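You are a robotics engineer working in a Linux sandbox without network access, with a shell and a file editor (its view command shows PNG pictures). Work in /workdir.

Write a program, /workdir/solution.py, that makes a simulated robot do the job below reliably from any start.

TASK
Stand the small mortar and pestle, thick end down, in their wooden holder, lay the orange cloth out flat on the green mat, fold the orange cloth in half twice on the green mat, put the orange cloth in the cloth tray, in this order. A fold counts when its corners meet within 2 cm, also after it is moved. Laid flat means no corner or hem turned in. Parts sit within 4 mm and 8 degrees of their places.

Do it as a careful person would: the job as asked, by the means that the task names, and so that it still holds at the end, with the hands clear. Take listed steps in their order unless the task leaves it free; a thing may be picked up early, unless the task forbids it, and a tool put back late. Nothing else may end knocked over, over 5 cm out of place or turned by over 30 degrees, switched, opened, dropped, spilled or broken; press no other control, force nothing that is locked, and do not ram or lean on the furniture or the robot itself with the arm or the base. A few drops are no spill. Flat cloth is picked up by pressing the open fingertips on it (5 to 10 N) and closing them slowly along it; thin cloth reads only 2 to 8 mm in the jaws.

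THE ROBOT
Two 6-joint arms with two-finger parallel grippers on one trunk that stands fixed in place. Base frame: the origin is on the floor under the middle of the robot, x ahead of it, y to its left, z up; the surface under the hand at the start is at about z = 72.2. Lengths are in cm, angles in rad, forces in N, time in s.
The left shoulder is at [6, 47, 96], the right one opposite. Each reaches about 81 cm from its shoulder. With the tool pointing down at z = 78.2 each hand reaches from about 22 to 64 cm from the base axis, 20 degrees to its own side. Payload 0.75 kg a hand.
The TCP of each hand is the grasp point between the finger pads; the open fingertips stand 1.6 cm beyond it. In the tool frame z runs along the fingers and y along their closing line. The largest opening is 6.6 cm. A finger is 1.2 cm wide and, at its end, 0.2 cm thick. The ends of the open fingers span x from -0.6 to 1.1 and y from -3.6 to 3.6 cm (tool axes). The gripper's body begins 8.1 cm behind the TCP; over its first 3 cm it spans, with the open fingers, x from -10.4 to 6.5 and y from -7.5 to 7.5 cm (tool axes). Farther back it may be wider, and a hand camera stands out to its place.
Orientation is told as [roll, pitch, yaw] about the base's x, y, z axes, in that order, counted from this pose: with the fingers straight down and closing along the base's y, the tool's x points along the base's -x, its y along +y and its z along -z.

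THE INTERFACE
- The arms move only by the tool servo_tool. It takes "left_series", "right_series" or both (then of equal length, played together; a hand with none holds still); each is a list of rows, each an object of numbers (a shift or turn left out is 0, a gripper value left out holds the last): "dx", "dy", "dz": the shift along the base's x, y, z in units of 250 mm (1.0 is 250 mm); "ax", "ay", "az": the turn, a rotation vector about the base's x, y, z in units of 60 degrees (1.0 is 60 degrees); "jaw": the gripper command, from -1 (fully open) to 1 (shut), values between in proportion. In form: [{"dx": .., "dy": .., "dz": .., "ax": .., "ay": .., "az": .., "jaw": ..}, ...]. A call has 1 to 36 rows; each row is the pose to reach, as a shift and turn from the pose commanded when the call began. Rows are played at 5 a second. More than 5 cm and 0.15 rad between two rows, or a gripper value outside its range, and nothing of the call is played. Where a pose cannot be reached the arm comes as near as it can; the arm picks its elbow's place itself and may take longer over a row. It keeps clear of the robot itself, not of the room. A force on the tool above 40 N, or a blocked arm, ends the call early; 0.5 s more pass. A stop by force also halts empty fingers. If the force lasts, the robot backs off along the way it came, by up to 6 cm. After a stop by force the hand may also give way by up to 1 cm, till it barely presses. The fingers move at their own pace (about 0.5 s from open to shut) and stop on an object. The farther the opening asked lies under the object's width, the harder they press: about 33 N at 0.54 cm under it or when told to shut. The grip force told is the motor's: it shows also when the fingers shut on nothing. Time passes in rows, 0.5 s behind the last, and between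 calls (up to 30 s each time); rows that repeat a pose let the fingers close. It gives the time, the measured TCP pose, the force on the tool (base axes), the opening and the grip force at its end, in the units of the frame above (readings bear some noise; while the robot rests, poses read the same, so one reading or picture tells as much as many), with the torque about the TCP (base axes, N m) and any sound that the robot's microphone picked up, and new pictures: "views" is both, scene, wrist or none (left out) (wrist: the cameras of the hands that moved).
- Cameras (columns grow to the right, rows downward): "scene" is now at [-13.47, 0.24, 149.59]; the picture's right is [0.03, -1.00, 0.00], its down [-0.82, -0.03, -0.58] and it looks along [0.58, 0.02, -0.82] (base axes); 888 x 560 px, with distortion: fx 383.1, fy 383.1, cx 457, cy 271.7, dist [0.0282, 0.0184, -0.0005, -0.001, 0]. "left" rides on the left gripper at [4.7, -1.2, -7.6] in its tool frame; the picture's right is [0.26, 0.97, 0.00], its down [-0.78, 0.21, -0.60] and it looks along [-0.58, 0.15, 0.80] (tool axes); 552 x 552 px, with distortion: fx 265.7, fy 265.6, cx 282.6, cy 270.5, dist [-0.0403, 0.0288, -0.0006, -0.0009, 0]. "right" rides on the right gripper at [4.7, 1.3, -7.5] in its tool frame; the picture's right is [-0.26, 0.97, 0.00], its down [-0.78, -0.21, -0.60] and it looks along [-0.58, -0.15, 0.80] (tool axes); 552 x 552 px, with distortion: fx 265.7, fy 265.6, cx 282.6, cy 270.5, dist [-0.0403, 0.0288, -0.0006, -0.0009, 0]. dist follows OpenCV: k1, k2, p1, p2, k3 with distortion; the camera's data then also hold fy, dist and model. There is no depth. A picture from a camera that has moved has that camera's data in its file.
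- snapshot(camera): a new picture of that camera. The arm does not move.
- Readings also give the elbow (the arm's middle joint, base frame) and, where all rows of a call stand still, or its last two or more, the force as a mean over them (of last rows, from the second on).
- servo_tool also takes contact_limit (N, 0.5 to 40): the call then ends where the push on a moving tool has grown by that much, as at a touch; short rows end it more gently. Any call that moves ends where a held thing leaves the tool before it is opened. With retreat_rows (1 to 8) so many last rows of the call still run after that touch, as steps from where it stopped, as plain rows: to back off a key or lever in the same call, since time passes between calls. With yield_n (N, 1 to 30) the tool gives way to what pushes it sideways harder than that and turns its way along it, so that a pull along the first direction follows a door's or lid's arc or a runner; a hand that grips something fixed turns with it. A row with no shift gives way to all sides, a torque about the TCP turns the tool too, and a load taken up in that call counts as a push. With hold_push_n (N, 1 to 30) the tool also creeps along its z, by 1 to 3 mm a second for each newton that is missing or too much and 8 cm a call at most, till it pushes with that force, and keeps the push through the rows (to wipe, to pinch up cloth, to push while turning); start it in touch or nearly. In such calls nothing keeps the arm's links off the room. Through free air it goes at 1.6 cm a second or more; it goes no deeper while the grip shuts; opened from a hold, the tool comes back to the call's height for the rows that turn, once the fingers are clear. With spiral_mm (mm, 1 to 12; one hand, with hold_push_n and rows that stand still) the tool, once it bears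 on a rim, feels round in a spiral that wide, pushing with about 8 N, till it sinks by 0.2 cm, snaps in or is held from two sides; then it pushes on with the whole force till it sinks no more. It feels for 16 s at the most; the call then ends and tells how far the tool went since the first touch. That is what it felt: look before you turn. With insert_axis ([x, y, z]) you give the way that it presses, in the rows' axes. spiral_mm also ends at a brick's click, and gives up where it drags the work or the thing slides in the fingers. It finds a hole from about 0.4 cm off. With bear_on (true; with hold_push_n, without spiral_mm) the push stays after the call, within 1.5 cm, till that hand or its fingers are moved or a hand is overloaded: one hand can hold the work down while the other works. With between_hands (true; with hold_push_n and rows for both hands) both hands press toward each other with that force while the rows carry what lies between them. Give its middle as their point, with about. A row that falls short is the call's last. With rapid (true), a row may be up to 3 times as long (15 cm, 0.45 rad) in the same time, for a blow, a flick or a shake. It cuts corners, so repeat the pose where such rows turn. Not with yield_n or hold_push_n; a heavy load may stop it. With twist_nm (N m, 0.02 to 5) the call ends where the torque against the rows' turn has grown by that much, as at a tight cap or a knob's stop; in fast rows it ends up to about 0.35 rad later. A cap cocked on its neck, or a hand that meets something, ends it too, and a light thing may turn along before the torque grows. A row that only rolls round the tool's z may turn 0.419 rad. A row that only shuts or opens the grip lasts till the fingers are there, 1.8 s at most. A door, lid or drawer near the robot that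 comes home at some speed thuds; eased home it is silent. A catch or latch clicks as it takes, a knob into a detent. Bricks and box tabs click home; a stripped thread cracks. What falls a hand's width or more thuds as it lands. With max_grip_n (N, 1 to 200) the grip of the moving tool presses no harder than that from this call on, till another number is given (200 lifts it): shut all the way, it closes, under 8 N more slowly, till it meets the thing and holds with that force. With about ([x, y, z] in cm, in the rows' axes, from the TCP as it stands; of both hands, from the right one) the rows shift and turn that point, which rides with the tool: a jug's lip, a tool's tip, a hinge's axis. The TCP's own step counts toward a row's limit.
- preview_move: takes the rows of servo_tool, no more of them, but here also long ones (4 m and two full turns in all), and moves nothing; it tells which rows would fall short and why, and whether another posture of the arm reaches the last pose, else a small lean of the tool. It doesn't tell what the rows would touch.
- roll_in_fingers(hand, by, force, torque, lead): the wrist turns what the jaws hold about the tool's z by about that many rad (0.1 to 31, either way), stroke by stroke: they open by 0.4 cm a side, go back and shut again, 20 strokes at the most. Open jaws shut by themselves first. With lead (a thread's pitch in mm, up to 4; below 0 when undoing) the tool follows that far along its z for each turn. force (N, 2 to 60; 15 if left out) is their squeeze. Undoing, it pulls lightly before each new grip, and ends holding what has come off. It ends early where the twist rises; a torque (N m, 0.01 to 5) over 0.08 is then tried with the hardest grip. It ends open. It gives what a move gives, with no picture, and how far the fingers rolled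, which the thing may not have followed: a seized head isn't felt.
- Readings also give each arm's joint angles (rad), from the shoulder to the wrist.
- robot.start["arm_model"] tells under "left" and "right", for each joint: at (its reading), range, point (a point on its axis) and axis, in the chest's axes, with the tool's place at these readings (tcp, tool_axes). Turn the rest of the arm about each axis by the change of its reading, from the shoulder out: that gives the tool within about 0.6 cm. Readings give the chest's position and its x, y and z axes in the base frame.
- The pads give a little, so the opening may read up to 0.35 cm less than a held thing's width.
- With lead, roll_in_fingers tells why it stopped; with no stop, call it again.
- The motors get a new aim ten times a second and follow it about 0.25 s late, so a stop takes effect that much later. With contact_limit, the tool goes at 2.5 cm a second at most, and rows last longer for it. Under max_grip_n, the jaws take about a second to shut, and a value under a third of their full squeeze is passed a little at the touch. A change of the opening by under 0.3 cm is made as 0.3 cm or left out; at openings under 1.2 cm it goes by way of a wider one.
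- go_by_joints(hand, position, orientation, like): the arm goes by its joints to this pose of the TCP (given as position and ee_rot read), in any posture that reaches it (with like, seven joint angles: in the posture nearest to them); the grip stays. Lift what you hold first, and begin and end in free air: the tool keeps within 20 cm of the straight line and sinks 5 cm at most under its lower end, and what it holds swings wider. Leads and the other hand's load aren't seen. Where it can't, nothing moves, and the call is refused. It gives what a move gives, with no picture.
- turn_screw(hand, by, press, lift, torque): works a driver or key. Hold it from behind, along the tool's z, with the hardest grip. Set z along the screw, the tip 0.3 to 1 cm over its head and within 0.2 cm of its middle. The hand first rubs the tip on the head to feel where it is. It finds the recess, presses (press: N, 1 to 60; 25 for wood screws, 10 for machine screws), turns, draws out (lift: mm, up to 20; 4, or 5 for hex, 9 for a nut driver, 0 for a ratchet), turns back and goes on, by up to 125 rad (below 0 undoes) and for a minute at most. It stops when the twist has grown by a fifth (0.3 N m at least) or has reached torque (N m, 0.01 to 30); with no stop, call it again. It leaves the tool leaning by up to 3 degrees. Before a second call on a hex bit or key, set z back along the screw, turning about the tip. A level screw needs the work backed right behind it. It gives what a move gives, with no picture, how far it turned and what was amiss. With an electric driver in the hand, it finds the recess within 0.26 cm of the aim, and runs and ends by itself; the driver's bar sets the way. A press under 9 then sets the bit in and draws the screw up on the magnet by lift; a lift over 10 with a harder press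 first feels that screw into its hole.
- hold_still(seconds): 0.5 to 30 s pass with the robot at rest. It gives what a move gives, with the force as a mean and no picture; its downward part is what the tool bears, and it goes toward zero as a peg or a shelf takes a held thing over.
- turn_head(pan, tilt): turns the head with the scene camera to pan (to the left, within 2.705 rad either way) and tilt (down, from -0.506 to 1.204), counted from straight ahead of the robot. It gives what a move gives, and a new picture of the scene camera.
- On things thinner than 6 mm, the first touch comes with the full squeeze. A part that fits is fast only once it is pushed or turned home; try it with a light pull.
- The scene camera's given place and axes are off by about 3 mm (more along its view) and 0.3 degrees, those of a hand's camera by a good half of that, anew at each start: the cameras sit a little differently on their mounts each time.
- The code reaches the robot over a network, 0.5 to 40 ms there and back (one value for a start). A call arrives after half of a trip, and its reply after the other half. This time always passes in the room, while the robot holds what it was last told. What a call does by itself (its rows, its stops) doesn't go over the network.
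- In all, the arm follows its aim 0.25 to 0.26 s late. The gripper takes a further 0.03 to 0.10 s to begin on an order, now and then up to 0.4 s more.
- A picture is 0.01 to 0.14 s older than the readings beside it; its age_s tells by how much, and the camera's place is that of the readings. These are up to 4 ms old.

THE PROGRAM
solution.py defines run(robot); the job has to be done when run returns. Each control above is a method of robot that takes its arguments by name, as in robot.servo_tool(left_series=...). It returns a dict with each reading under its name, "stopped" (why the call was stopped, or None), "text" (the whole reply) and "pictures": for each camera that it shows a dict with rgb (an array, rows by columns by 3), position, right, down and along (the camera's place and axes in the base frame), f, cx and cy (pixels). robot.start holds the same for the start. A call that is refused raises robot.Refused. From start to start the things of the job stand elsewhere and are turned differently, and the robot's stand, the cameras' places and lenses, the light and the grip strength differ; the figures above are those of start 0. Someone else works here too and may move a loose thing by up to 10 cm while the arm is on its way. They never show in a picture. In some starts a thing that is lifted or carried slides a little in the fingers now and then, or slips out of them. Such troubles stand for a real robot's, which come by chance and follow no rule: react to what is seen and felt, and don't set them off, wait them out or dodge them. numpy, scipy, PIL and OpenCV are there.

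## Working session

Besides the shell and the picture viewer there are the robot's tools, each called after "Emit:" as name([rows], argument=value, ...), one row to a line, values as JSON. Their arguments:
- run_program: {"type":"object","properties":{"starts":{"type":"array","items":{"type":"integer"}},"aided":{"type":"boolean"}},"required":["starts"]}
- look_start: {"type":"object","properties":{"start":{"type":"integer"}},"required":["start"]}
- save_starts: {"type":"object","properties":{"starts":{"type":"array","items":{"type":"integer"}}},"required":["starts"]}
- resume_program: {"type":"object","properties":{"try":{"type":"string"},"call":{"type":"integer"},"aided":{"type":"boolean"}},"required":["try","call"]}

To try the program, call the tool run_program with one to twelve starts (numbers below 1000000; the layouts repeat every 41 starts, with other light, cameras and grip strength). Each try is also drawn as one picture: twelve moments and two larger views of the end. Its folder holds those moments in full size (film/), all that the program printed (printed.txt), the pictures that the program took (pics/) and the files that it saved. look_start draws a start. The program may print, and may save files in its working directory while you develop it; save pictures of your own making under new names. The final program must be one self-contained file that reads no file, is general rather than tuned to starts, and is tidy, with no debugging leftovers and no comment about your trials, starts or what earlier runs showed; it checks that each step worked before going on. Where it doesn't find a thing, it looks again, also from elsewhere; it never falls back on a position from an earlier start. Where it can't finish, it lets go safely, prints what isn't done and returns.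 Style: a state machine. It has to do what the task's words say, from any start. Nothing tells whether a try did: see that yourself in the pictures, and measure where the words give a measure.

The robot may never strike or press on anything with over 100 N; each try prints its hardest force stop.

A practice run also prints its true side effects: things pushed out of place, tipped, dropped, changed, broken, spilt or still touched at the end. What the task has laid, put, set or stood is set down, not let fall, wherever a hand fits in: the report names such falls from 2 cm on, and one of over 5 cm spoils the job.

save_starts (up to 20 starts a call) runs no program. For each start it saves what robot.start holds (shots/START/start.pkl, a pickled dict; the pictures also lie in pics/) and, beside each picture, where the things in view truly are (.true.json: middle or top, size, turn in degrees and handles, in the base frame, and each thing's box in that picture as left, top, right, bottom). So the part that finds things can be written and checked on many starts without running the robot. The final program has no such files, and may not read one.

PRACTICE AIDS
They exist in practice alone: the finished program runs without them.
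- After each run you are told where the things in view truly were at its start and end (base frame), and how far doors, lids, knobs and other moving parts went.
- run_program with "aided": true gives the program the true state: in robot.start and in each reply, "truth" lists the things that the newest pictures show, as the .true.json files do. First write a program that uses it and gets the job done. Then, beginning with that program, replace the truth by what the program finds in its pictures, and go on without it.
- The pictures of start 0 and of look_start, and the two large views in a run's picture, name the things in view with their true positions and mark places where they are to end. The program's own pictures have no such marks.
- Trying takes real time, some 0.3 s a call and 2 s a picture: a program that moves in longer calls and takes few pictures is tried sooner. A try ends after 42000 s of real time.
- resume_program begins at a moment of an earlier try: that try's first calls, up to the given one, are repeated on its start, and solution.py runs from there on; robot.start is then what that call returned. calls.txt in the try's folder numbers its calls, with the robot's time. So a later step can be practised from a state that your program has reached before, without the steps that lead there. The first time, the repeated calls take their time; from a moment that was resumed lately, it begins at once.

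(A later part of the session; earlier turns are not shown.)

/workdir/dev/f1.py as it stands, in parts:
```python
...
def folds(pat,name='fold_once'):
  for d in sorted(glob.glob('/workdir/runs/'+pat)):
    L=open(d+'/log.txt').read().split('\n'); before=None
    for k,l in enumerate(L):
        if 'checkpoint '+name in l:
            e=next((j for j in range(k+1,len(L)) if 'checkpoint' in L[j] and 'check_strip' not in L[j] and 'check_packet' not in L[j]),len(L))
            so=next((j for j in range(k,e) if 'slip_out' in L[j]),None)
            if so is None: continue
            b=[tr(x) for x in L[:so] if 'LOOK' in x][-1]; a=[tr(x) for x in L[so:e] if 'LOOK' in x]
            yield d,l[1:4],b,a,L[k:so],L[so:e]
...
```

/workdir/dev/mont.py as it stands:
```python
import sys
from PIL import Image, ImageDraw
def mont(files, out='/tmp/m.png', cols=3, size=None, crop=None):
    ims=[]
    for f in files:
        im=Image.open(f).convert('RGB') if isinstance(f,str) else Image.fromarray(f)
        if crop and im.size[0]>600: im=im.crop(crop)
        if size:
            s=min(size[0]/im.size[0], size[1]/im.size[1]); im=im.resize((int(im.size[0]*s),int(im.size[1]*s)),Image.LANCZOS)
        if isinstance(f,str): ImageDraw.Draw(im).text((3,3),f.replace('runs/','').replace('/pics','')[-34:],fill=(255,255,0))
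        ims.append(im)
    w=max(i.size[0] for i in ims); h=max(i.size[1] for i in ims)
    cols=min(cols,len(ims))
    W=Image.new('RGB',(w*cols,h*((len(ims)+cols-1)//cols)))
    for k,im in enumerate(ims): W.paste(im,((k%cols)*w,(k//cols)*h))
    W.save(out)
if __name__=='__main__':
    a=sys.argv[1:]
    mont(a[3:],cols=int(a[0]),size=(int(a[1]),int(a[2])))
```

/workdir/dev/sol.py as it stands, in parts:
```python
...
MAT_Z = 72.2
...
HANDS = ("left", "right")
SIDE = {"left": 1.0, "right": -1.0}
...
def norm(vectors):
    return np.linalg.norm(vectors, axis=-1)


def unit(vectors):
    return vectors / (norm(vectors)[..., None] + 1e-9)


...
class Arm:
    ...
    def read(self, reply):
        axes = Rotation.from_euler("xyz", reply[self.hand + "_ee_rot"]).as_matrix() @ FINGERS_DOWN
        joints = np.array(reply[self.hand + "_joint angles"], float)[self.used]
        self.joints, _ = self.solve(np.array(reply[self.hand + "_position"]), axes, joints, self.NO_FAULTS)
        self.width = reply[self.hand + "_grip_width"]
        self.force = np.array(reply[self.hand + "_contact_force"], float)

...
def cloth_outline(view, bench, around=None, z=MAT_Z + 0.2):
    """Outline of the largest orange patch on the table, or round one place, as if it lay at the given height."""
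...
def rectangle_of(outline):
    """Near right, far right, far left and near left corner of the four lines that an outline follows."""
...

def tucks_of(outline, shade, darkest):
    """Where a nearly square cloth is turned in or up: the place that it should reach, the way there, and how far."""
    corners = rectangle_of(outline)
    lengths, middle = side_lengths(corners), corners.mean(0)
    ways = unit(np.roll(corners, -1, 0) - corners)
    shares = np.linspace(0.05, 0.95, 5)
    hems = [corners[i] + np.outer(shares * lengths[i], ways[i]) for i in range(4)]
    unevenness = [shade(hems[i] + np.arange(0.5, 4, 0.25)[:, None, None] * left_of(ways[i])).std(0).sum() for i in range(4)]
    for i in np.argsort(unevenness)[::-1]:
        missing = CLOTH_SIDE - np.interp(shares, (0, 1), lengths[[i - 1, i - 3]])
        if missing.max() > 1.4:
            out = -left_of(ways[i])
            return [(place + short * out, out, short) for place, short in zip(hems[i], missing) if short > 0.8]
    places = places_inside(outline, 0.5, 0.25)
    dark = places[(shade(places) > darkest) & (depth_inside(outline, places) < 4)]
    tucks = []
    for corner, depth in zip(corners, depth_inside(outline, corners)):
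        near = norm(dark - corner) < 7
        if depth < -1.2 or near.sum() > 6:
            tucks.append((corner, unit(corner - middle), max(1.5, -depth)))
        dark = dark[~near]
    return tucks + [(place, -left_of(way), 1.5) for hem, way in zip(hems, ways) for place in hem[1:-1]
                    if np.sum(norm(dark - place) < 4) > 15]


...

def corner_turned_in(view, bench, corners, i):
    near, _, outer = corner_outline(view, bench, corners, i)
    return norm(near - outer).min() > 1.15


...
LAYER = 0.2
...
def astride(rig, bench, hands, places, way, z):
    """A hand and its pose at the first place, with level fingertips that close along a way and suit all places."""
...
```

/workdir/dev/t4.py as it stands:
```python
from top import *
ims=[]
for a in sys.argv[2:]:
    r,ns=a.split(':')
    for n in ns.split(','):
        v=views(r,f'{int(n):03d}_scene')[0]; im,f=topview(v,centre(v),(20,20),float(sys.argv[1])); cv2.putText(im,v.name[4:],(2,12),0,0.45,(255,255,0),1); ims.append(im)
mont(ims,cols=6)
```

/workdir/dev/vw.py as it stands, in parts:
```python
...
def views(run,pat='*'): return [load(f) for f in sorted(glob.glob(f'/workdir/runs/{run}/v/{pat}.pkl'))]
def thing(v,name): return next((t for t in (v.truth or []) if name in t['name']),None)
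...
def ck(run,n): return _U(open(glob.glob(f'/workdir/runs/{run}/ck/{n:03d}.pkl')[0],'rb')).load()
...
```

```bash
cd /workdir/dev; cat > f2.py <<'E'
from f1 import *
def trace(d):
    T={}
    for l in open(d+'/trace.txt'):
        T[int(l.split()[0])]={h:(np.array(eval(p)),np.array(eval(f))) for h,p,f in re.findall(r'\| (\w) (\[[^\]]*\]) F(\[[^\]]*\])',l)}
    return T
if __name__=='__main__':
 for name in ('fold_once','fold_again'):
  out=[]
  for d,n,b,a,pre,post in folds(sys.argv[1],name):
    T=trace(d); k=int(post[0][1:4])-1
    last=lambda h:next(T[j][h] for j in range(k-1,0,-1) if h in T[j])
    j=[(T[k][h][0]-last(h)[0]) for h in 'lr']
    g=[x for x in post if 'PAIRS' in x][-1].split()[-1]
    out.append('%s@%s dx %4.1f %4.1f sep %4.1f gap %s'%(d[-3:].strip('t'),n,j[0][0],j[1][0],j[0][1]-j[1][1],g))
  for i in range(0,len(out),3): print(' | '.join(out[i:i+3]))
  print()
E
python3 f2.py '08[35]*'
```

```text
82@280 dx  0.4  0.6 sep  1.1 gap 1.7 | 83@239 dx  0.3  0.5 sep  0.5 gap 1.7 | 87@283 dx  0.0  0.0 sep -0.0 gap 1.5
88@261 dx  0.0  0.0 sep -0.1 gap 0.9 | 89@234 dx  0.4  0.3 sep  0.8 gap 1.0 | 90@220 dx  0.0  0.0 sep  0.0 gap 0.8
91@297 dx  0.2  0.1 sep  0.2 gap 1.0 | 92@239 dx  0.1  0.2 sep  0.4 gap 3.2 | 93@321 dx  0.0  0.1 sep -0.1 gap 0.4
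100@265 dx  1.1  1.6 sep  3.6 gap 4.2 | 100@353 dx  0.3  0.3 sep  0.9 gap 0.7 | 101@277 dx -0.0  0.8 sep  1.3 gap 1.4
124@328 dx  0.5  1.0 sep  2.0 gap 2.2 | 124@430 dx -0.6  1.6 sep  0.9 gap 1.1 | 124@503 dx  0.0  0.0 sep -0.0 gap 3.1
125@279 dx  0.3 -0.1 sep  0.2 gap 0.6 | 86@353 dx -0.5  0.3 sep  0.3 gap 3.1 | 86@420 dx  1.9  1.1 sep  4.1 gap 3.4
86@488 dx  0.2  0.2 sep  0.4 gap 3.0 | 86@683 dx -0.3  0.4 sep  0.3 gap 1.9 | 94@382 dx  2.2  2.3 sep  7.7 gap 5.9
96@316 dx  1.6  1.2 sep  4.4 gap 2.8 | 96@378 dx  0.6  0.6 sep  1.5 gap 1.5 | 96@439 dx  0.3  0.3 sep  1.0 gap 1.1
97@506 dx -0.1  0.2 sep  0.1 gap 1.7 | 98@340 dx  0.1  0.3 sep  0.3 gap 1.9 | 98@408 dx  2.0  1.9 sep  5.7 gap 1.8
98@521 dx  0.2  0.2 sep  0.5 gap 2.0 | 99@523 dx  0.4  0.9 sep  1.6 gap 1.8 | 99@600 dx  1.1  0.5 sep  2.1 gap 2.6

87@319 dx  0.1  0.3 sep  0.4 gap 1.6 | 89@272 dx  0.0  0.1 sep -0.1 gap 2.6 | 90@257 dx -0.0  0.0 sep  0.0 gap 1.3
91@333 dx  0.0 -0.1 sep  0.1 gap 1.5 | 92@282 dx  0.2  0.5 sep  0.5 gap 2.7 | 93@351 dx -0.1 -0.1 sep  0.0 gap 1.7
100@387 dx -0.2 -0.1 sep  0.2 gap 1.1 | 101@313 dx -0.0  0.2 sep -0.1 gap 1.9 | 125@325 dx  0.1 -0.1 sep  0.2 gap 0.9
86@735 dx -0.1  1.0 sep  1.2 gap 3.5 | 96@479 dx  0.7  1.5 sep  2.5 gap 2.0 | 97@547 dx -0.0  1.0 sep  1.3 gap 5.3
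```

```bash
cd /workdir; sed -n '/^\[503 /,/check_strip/p' runs/085_start124/log.txt | cut -c1-200 | grep -v checkpoint; ls runs/085_start124/v | tail -9
```

```text
[503 t=878 r=2143] LOOK 978 [[31.47, 31.09, 30.93, 31.54], [-0.31, -0.51, -0.24, -0.41]] ([[23.7, 21.8, 72.4], [54.7, 21.1, 72.3], [54.9, -9.3, 72.7], [23.5, -9.8, 72.3]], 1.0, 73.3)
[508 t=890 r=2169]   slide   <502> [40.04, 5.82] [42.93, 5.84] -0.0 -> None 
[509 t=890 r=2170] LOOK 976 [[31.15, 30.95, 31.48, 31.41], [-0.31, -0.34, -0.54, -0.43]] ([[26.1, 21.8, 72.4], [57.0, 20.9, 72.1], [57.4, -9.3, 72.4], [26.2, -9.9, 72.3]], 0.99, 73.2)
[511 t=893 r=2174]   tip_near   [26.74, 21.47] -> [26.85, 21.74] 
[512 t=893 r=2174]   tip_near   [27.08, -9.94] -> [26.58, -9.84] 
[515 t=904 r=2218]   work_fingers  0.0 5.0 -> None ([('l', 0.81, (0, [1.4, -1.0, -1.5])), ('r', 0.18, (3, [1.0, 0.4, 0.1]))], [2.6, 2.6])
[516 t=905 r=2226]   take_hems   [('P', 'l', [28.06, 20.56], [-1.0, -0.01], 0.06, 1), ('P', 'r', [27.96, -8.63], [-1.0, -0.01], 0.06, 1)] -> None 
[517 t=909 r=2245]   carry  -> None [('l', 0.11, (0, [-0.1, -0.5, -1.2])), ('r', 0.18, (3, [1.2, 0.3, 0.1]))]
[518 t=909 r=2246]   tip_near   [41.61, 21.83] -> [43.39, 18.41] 
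[519 t=909 r=2247]   tip_near   [41.6, -9.76] -> [41.73, -11.39] 
[520 t=912 r=2266]   carry  -> None [('l', 0.11, (0, [0.1, -0.4, -0.7])), ('r', 0.18, (3, [1.0, 0.2, 0.3]))]
[522 t=915 r=2280]   slip_out  ['left', 'right'] [1.0, 0.01] -> None ([[43.7, 17.8, 72.8], [40.8, 19.3, 72.3], [42.9, -11.4, 72.3], [41.5, -12.6, 73.2]], 0.52, 73.9)
509_scene.pkl
511_left.pkl
512_right.pkl
518_left.pkl
519_right.pkl
524_scene.pkl
530_scene.pkl
532_left.pkl
535_right.pkl
```

```bash
cd /workdir; python3 dev/vw.py 4 330 '085_start124:509_scene' '085_start124:51[89]_*' '085_start124:524_scene' '083_start92:26[01]_*' '085_start86:50[34]_*'; cd dev; python3 -c "
from vw import *
for v in views('085_start124','518_left')+views('083_start92','260_left')+views('085_start86','503_left'): print(thing(v,'orange cloth')['own_corners'])"
```

```text
[[25.2, 20.6, 86.9], [41.6, 19.0, 72.3], [41.5, -11.1, 72.6], [25.8, -9.8, 85.8]]
[[24.4, -6.7, 87.1], [38.8, -9.8, 72.4], [41.5, 21.1, 73.3], [26.1, 22.8, 87.6]]
[[26.1, -21.7, 86.6], [40.8, -21.4, 73.4], [41.2, 8.7, 73.5], [25.4, 9.7, 87.2]]
```

View /tmp/m.png

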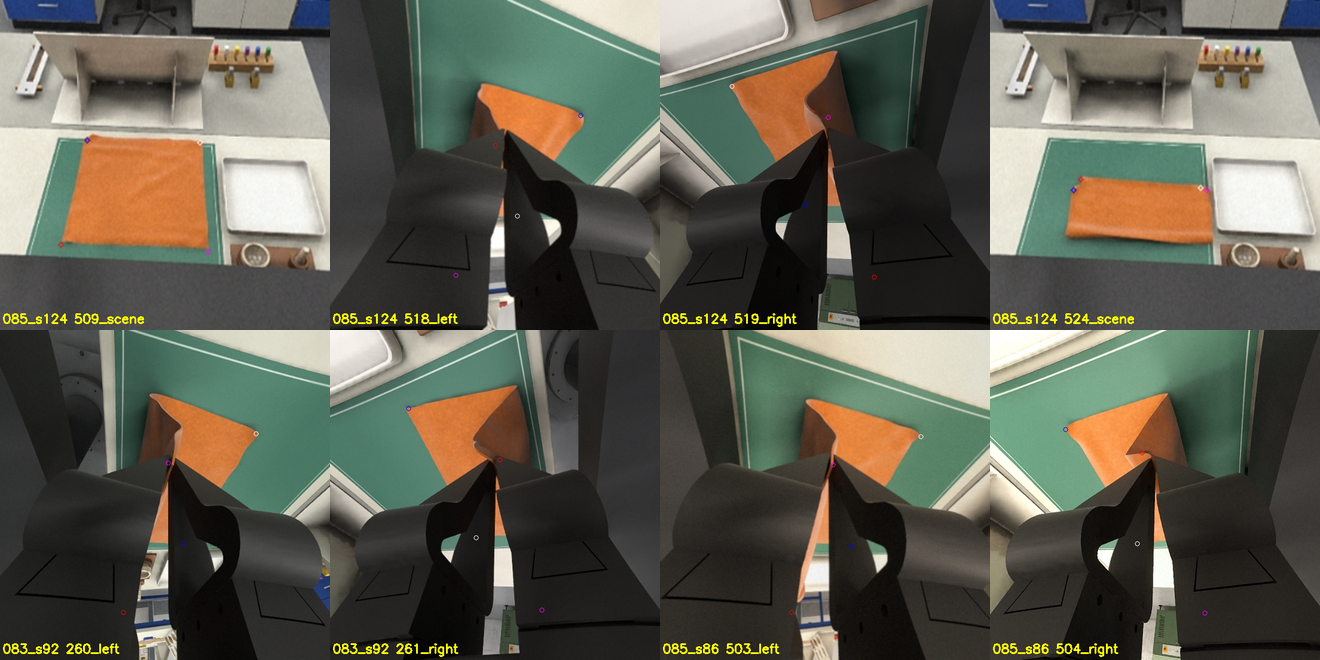

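```bash
cd /workdir/dev; cat > f3.py <<'E'
from f1 import *
args=[]
for d in sorted(glob.glob('/workdir/runs/'+sys.argv[1])):
    L=open(d+'/log.txt').read().split('\n'); cks=[k for k,l in enumerate(L) if 'checkpoint' in l]; ns=[]
    for p,k,e in zip(cks,cks[1:],cks[2:]):
        if 'smooth' in L[p] and 'judge' in L[k] and 'centre' not in L[e]:
            look=L[k+1]; m=re.search(r', ([\d.]+), [\d.]+\)$',look)
            if float(m[1])<0.95: continue
            t=eval(next(x for x in L[k:e] if 'tucks_of' in x).split('->')[1].replace('..','[]'))
            print(d[-3:],look[1:4],m[1],re.search(r'\[\[.*?\]\]',look)[0],[(np.round(a[0]).astype(int).tolist(),a[2]) for a in t],[re.search(r'(\d) -> (\w)',x).groups() for x in L[k:e] if 'corner_turned' in x]); ns.append(look[1:4])
    if ns: args.append(d.split('/')[-1]+':'+','.join(ns))
open('/tmp/args','w').write(' '.join(args))
E
python3 f3.py '085*'; python3 t4.py 7.5 $(cat /tmp/args)
```

```text
101 236 0.99 [[31.51, 30.84, 30.95, 31.35], [-0.56, -1.43, -0.29, -1.32]] [([59, -15], 1.5), ([33, 21], 1.5)] [('1', 'F'), ('3', 'T')]
124 254 0.99 [[31.51, 31.2, 31.45, 31.48], [-0.23, -0.34, -0.05, -2.43]] [([23, 23], 2.43)] []
124 287 0.98 [[32.35, 30.56, 31.15, 31.64], [-0.73, -0.31, -0.51, -0.52]] [([58, 23], 1.5)] [('2', 'T')]
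124 401 1.0 [[31.69, 31.28, 31.35, 31.56], [-1.37, -0.56, -0.84, -0.52]] [([25, -9], 1.5)] [('0', 'T')]
t86 260 0.97 [[31.29, 30.7, 31.48, 31.31], [-0.52, -0.45, -0.58, -4.28]] [([23, 16], 4.28)] []
t94 236 0.99 [[30.65, 31.02, 31.8, 31.45], [-0.66, -0.33, -0.14, -2.54]] [([24, 20], 2.54)] []
t94 269 0.99 [[30.97, 30.72, 31.44, 31.41], [-0.43, -0.16, -0.35, -0.43]] [([59, 17], 1.5)] [('2', 'T')]
t94 456 0.99 [[31.24, 30.88, 31.07, 31.31], [-1.21, -0.17, -0.22, -0.72]] [([25, -15], 1.5)] [('0', 'T')]
t94 490 0.97 [[31.06, 29.58, 30.92, 31.87], [-1.08, -0.42, -0.15, -0.63]] [([50, -13], 0.99), ([57, -13], 1.5)] []
t95 228 0.99 [[31.41, 31.59, 31.73, 31.3], [-0.36, -0.63, -0.19, -1.29]] [([57, -9], 1.5), ([26, 23], 1.5)] [('1', 'F'), ('3', 'T')]
t95 266 1.0 [[31.62, 31.26, 31.52, 31.75], [-0.44, -0.22, -0.25, -1.21]] [([26, 23], 1.5)] [('3', 'T')]
t95 365 0.99 [[31.57, 31.46, 30.99, 31.38], [-0.55, -1.35, -0.45, -3.18]] [([54, -9], 1.5), ([23, 23], 3.18)] []
t95 480 0.98 [[31.32, 31.13, 31.39, 31.04], [-0.16, -1.39, -0.22, -1.39]] [([58, -9], 1.5), ([26, 22], 1.5)] [('1', 'T')]
t96 300 0.95 [[31.53, 30.3, 29.98, 31.87], [-0.29, -0.48, -4.29, -1.13]] [([59, 11], 4.29)] []
t97 247 0.99 [[31.3, 31.26, 32.12, 31.72], [-0.31, -0.5, -0.03, -2.17]] [([56, 19], 1.5), ([24, 19], 2.17)] [('2', 'F'), ('3', 'T')]
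t97 287 1.0 [[31.65, 30.89, 31.47, 31.71], [-1.38, 0.02, -1.11, -0.36]] [([26, -15], 1.5), ([59, 16], 1.5)] [('0', 'T')]
t97 320 0.98 [[31.38, 31.17, 31.85, 31.62], [-0.27, -0.66, 0.16, -1.45]] [([57, 18], 1.5), ([25, 19], 1.5)] [('2', 'F'), ('3', 'T')]
t97 362 0.98 [[31.35, 31.41, 31.71, 31.57], [-0.53, -0.68, 0.02, -1.21]] [([26, 18], 1.5)] [('3', 'T')]
t97 390 0.99 [[31.41, 30.83, 31.8, 31.82], [-1.07, 0.07, -1.47, -0.44]] [([57, 16], 1.5)] [('2', 'T')]
t98 276 0.99 [[30.69, 30.97, 30.36, 31.27], [-0.37, -0.44, -0.35, -3.0]] [([24, 17], 3.0)] []
t98 298 0.99 [[30.04, 31.13, 30.97, 31.31], [-0.15, -0.41, -0.3, -3.48]] [([24, 20], 3.48)] []
```

View /tmp/m.png

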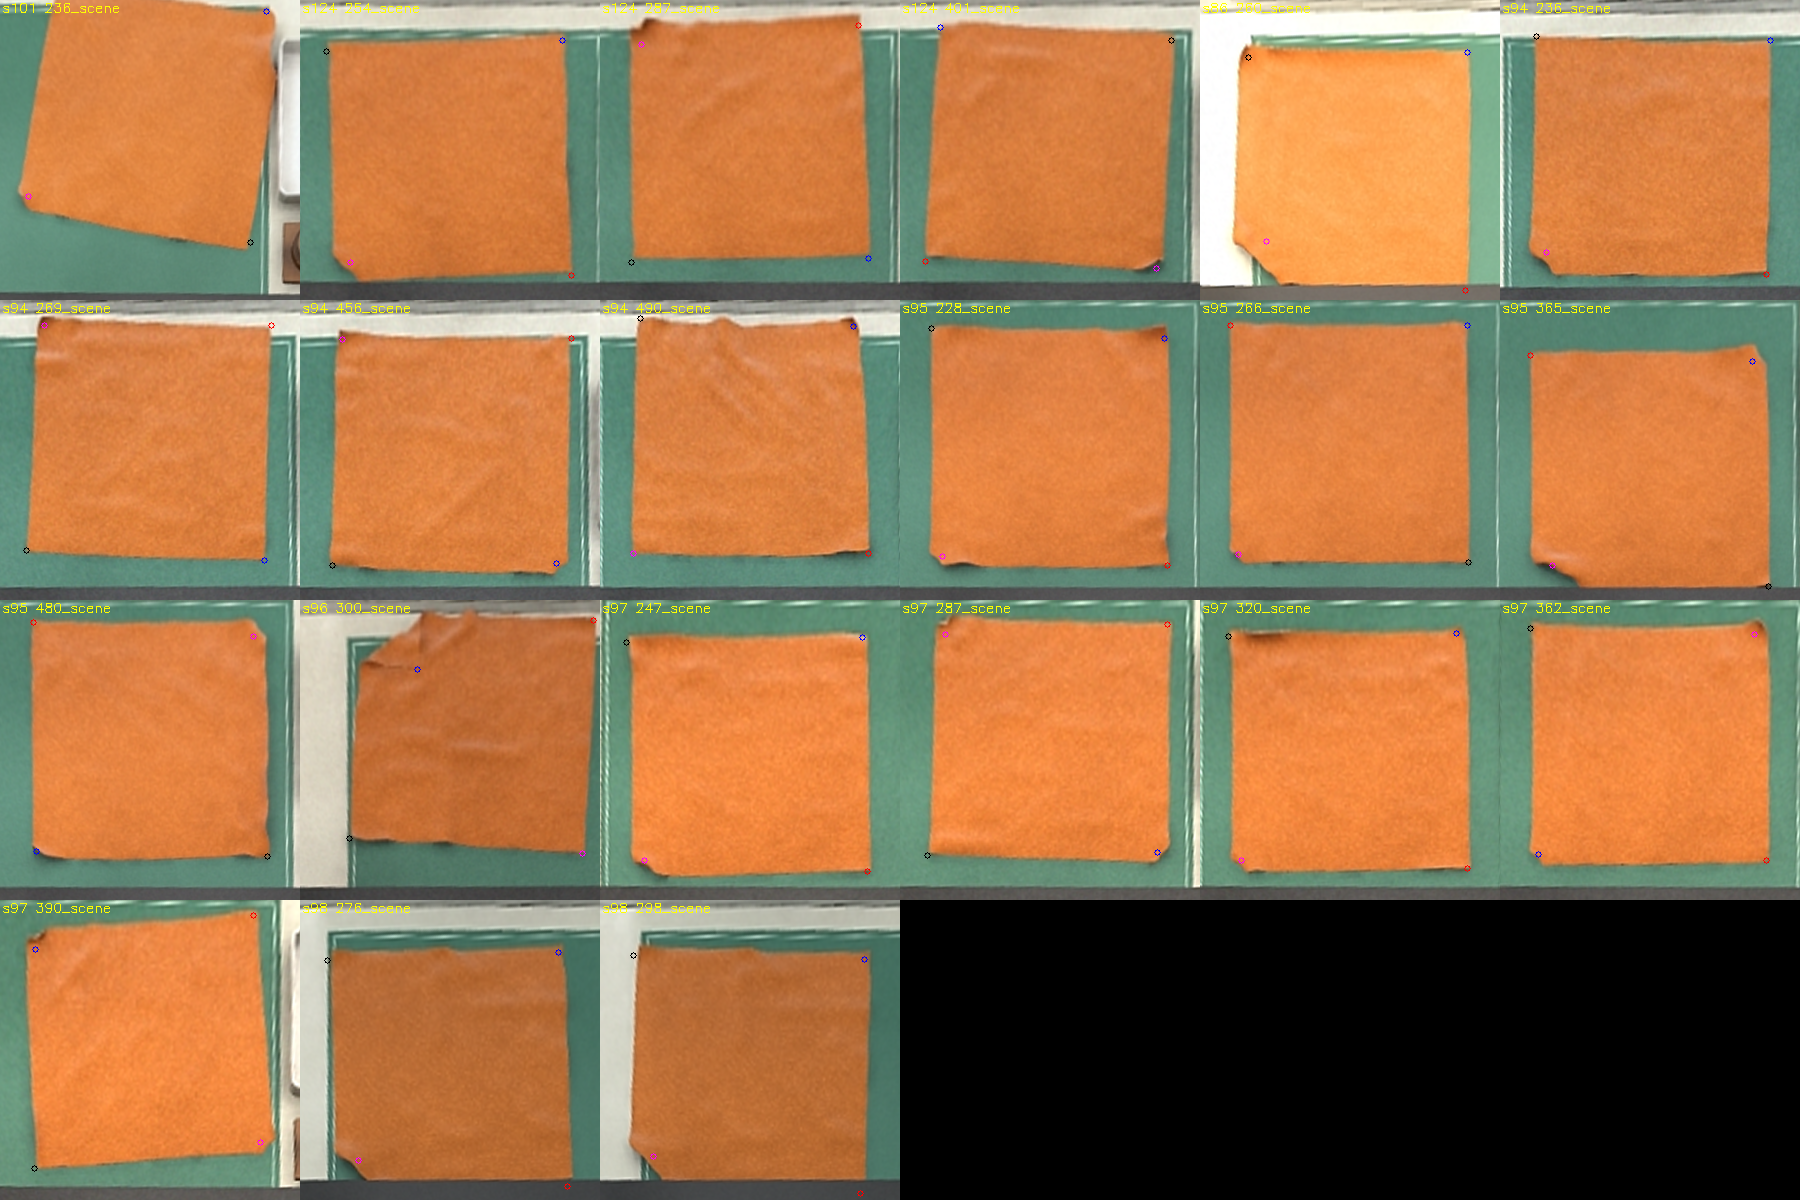

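```bash
cd /workdir/dev; cat > f4.py <<'E'
from f1 import *
from vw import *
def state(d,n,b):
    v=views(d.split('/')[-1],f'{n:03d}_scene')[0]; c=rectangle_of(cloth_outline(v,b)); t=np.array(thing(v,'orange cloth')['own_corners'])
    t=t[[norm(t[:,:2]-x).argmin() for x in c]]
    return c,[((x-y[:2])@unit(x-c.mean(0)),y[2]-72.3) for x,y in zip(c,t)]
rows=[]
for d in sorted(glob.glob('/workdir/runs/'+sys.argv[1])):
    L=open(d+'/log.txt').read().split('\n'); cks=[k for k,l in enumerate(L) if 'checkpoint' in l]
    for p,k in zip(cks,cks[1:]):
        if 'smooth' in L[p] and 'judge' in L[k]:
            job,_=ck(d.split('/')[-1],int(L[p][1:4])); n0=int([x for x in L[:k] if 'LOOK' in x][-1][1:4]); n1=int(L[k+1][1:4])
            c,s0=state(d,n0,job.bench); c1,s1=state(d,n1,job.bench)
            ir=[[np.array(eval(y)) for y in re.findall(r'\[[-\d., ]+\]',x)] for x in L[p:k] if ' iron ' in x]
            for i in range(4):
                mine=[x for x in ir if x[1]@unit(c[i]-c.mean(0))>0.95]
                if mine:
                    pl,way=mine[-1]; h,st=astride(job.rig,job.bench,sorted(HANDS,key=lambda h:-SIDE[h]*pl[1]),pl+np.outer((1.3,6.6),way)/2,way,MAT_Z+LAYER)
                    rows.append((i,s0[i][0],'%s@%d c%d %.1f z%4.1f > %4.1f z%4.1f n%d ln%s mv%.1f'%(d[-3:].strip('t'),n0,i,*s0[i],*s1[i],len(mine),h and '%.2f'%norm(st[4:]),norm(c1.mean(0)-c.mean(0)))))
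out=[r[2] for r in sorted(rows)]
for i in range(0,len(out),2): print(' | '.join(out[i:i+2]))
E
python3 f4.py '085*'
```

```text
124@395 c0 1.1 z 1.5 >  0.6 z 1.4 n1 ln0.00 mv1.8 | 95@346 c0 1.1 z 1.5 >  0.1 z 0.9 n1 ln0.00 mv5.7
97@495 c0 1.6 z 1.6 >  0.9 z 1.5 n1 ln0.00 mv1.8 | 94@450 c0 2.0 z 0.0 >  1.8 z 0.0 n1 ln0.00 mv2.3
97@413 c0 2.5 z 1.1 >  1.1 z 1.4 n1 ln0.00 mv1.2 | 97@379 c0 2.8 z 0.0 >  2.1 z 0.0 n1 ln0.00 mv2.2
97@272 c0 3.4 z 0.0 >  2.0 z 0.0 n2 ln0.00 mv3.0 | 101@268 c1 0.5 z 1.4 > -0.3 z 1.2 n1 ln0.35 mv0.1
95@346 c1 2.2 z 0.0 >  2.4 z 0.0 n1 ln0.25 mv5.7 | 94@479 c1 2.2 z 1.3 >  1.0 z 1.5 n1 ln0.30 mv0.1
95@217 c1 3.1 z 2.3 >  1.2 z 2.0 n1 ln0.25 mv2.2 | 97@351 c1 3.6 z 1.1 >  2.0 z 1.8 n1 ln0.15 mv2.3
95@461 c1 5.5 z 1.3 >  2.5 z 0.0 n3 ln0.25 mv0.9 | 97@310 c2 -0.2 z 0.8 > -0.2 z 0.5 n1 ln0.10 mv2.6
94@479 c2 0.0 z 0.9 > -0.2 z 0.2 n1 ln0.30 mv0.1 | 97@233 c2 0.1 z 0.7 >  0.0 z 0.6 n1 ln0.10 mv3.4
99@594 c2 1.2 z 1.8 >  0.6 z 1.4 n1 ln0.00 mv0.1 | 97@272 c2 1.9 z 1.8 >  2.4 z 1.0 n1 ln0.15 mv3.0
97@413 c2 2.3 z 0.0 >  1.9 z 0.0 n1 ln0.10 mv1.2 | 94@262 c2 2.4 z 1.5 >  1.3 z 1.7 n1 ln0.15 mv0.1
97@379 c2 3.4 z 0.8 >  2.7 z 1.4 n1 ln0.05 mv2.2 | 124@281 c2 4.7 z 1.5 >  2.8 z 1.2 n1 ln0.25 mv0.1
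98@324 c2 7.1 z 1.1 >  0.5 z 1.2 n2 ln0.25 mv0.1 | 96@300 c2 9.8 z 0.5 >  0.3 z 1.1 n3 lnNone mv0.2
97@495 c3 0.2 z 0.4 > -0.3 z 0.1 n1 ln0.00 mv1.8 | 125@261 c3 0.5 z 1.4 > -0.0 z 1.0 n1 ln0.00 mv0.0
98@396 c3 1.0 z 0.0 >  0.6 z 0.0 n1 ln0.00 mv2.1 | 99@517 c3 1.1 z 0.2 >  0.1 z 0.1 n1 ln0.00 mv0.1
95@260 c3 1.5 z 0.9 >  1.4 z 0.9 n1 ln0.00 mv2.1 | 97@351 c3 1.9 z 0.0 >  1.6 z 0.0 n1 ln0.00 mv2.3
95@217 c3 2.0 z 0.0 >  2.0 z 0.0 n1 ln0.00 mv2.2 | 95@461 c3 2.3 z 1.2 >  0.9 z 1.7 n1 ln0.00 mv0.9
97@310 c3 2.5 z 0.0 >  2.0 z 0.0 n1 ln0.00 mv2.6 | 97@233 c3 2.9 z 0.0 >  2.8 z 0.0 n2 ln0.00 mv3.4
124@244 c3 3.3 z 0.0 >  3.4 z 0.0 n2 ln0.00 mv3.9 | 95@346 c3 4.1 z 0.0 >  3.8 z 0.0 n2 ln0.00 mv5.7
94@226 c3 4.2 z 0.0 >  3.6 z 0.0 n2 ln0.00 mv3.6 | 98@288 c3 4.4 z 0.0 >  4.5 z 0.0 n2 ln0.00 mv5.2
98@266 c3 4.8 z 0.0 >  3.9 z 0.0 n2 ln0.00 mv5.0 | 86@246 c3 7.5 z 0.0 >  7.0 z 0.0 n3 ln0.00 mv6.5
```

```bash
cd /workdir; sed -n '/^\[304 /,/TROUBLE/p' runs/085_start94/log.txt | grep -v checkp | tail -7| cut -c1-190; echo; sed -n '/^\[427 /,/TROUBLE/p' runs/085_start97/log.txt | tail -7| cut -c1-190; echo;  sed -n '/^\[547 /,/check_packet/p' runs/085_start97/log.txt | grep -v 'carry.*\[(.r' | cut -c1-180
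```

```text
[309 t=501 r=919]   slide   <500> [39.41, 1.17] [42.77, 1.09] -0.01 -> None 
[310 t=501 r=920] LOOK 973 [[31.0, 30.99, 31.45, 31.45], [-0.51, -0.37, -0.31, -0.81]] ([[58.1, 16.3, 72.5], [27.0, 16.7, 73.0], [26.8, -14.8, 72.8], [58.1, -14.5, 72.1]], 1.0, 73.0)
[312 t=504 r=923]   tip_near   [26.62, 16.93] -> [26.6, 16.85] 
[313 t=504 r=924]   tip_near   [26.64, -14.52] -> [26.42, -14.9] 
[316 t=515 r=961]   work_fingers  0.0 5.0 -> None ([('l', 0.06, (1, [1.2, 0.4, -0.7])), ('r', 0.21, (2, [1.3, -0.3, -1.3]))], [2.6, 2.6])
[319 t=518 r=970]   tip_near   [26.6, 16.85] -> [24.58, 14.65] 
[319 t=518 r=970] TROUBLE Trouble there is no room to take the cloth @ fold_once take_hems

[436 t=799 r=1750]   tip_near   [26.98, -12.88] -> [27.01, -13.03] 
[439 t=810 r=1809]   work_fingers  0.0 5.0 -> None ([('l', 0.24, (0, [1.5, 0.0, -1.2])), ('r', 0.19, (3, [-0.6, -0.2, -2.1]))], [2.6, 2.6])
[440 t=811 r=1818]   take_hems   [('P', 'l', [29.45, 17.35], [-1.0, 0.04], 0.06, 1), ('P', 'r', [28.23, -11.88], [-1.0, 0.04], 0.06, 1)] -> None 
[441 t=814 r=1844]   carry  -> None [('l', 0.24, (0, [1.5, 0.0, -1.2])), ('r', 0.19, (3, [-0.5, -0.2, -2.1]))]
[442 t=814 r=1845]   tip_near   [42.36, 17.84] -> None 
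[443 t=814 r=1847]   tip_near   [40.85, -13.78] -> None 
[443 t=814 r=1847] TROUBLE Trouble the far corners are not in sight @ fold_once fold

[547 t=1049 r=2706] checkpoint fold_again
[552 t=1064 r=2756]   slide   <372> [34.21, 1.49] [46.83, 0.0] 1.65 -> None 
[553 t=1064 r=2758] LOOK 494 [[31.83, 15.1, 32.0, 15.88], [-0.81, 0.24, -0.56, -0.7]] ([[31.5, 8.2, 72.6], [31.5, 6.6, 72.3], [62.3, 6.3, 72.5], [62.2, 7.6, 72.2]], 0.5, 74.1)
[553 t=1064 r=2758] PAIRS [(2, 3, 0.1, -1.3, 0.3), (0, 1, 0.0, 1.6, 0.3)] 1.6
[555 t=1069 r=2763]   tip_near   [30.92, -8.06] -> [30.72, -7.9] 
[558 t=1075 r=2787]   work_fingers  0.0 5.0 -> None ([('r', 0.26, None)], [2.6])
[559 t=1077 r=2793]   take_hems   [('P', 'r', [31.95, -6.82], [-1.0, 0.02], 0.26, -1)] -> None 
[562 t=1082 r=2819]   tip_near   [31.38, 7.81] -> [29.67, 6.29] 
[564 t=1083 r=2830]   tip_near   [29.67, 6.29] -> [29.75, 4.67] 
[571 t=1096 r=2900]   carry  -> None [('l', 0.22, (1, [-1.8, -0.4, -0.4])), ('r', 0.24, None)]
[572 t=1096 r=2901]   left_behind  ('P', 'l', [31.24, 5.08], [-1.0, 0.02], 0.25, 1) -> False 
[573 t=1100 r=2922]   carry  -> None [('l', 0.22, (1, [-1.8, -0.4, -0.4])), ('r', 0.24, None)]
[574 t=1100 r=2923]   tip_near   [41.48, 7.76] -> [40.46, 8.28] 
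[575 t=1100 r=2925]   tip_near   [41.53, -8.13] -> [43.65, -6.84] 
[576 t=1103 r=2943]   carry  -> None [('l', 0.24, (1, [-1.7, -0.4, -0.5])), ('r', 0.24, None)]
[582 t=1109 r=2978]   slip_out  ['left', 'right'] [1.0, -0.02] -> None ([[41.6, 4.6, 75.9], [41.3, 3.3, 74.2], [40.5, 7.7, 72.6], [40.1, 8.9, 72.3]], 0.26, 75.9)
[582 t=1109 r=2978] checkpoint check_packet
```

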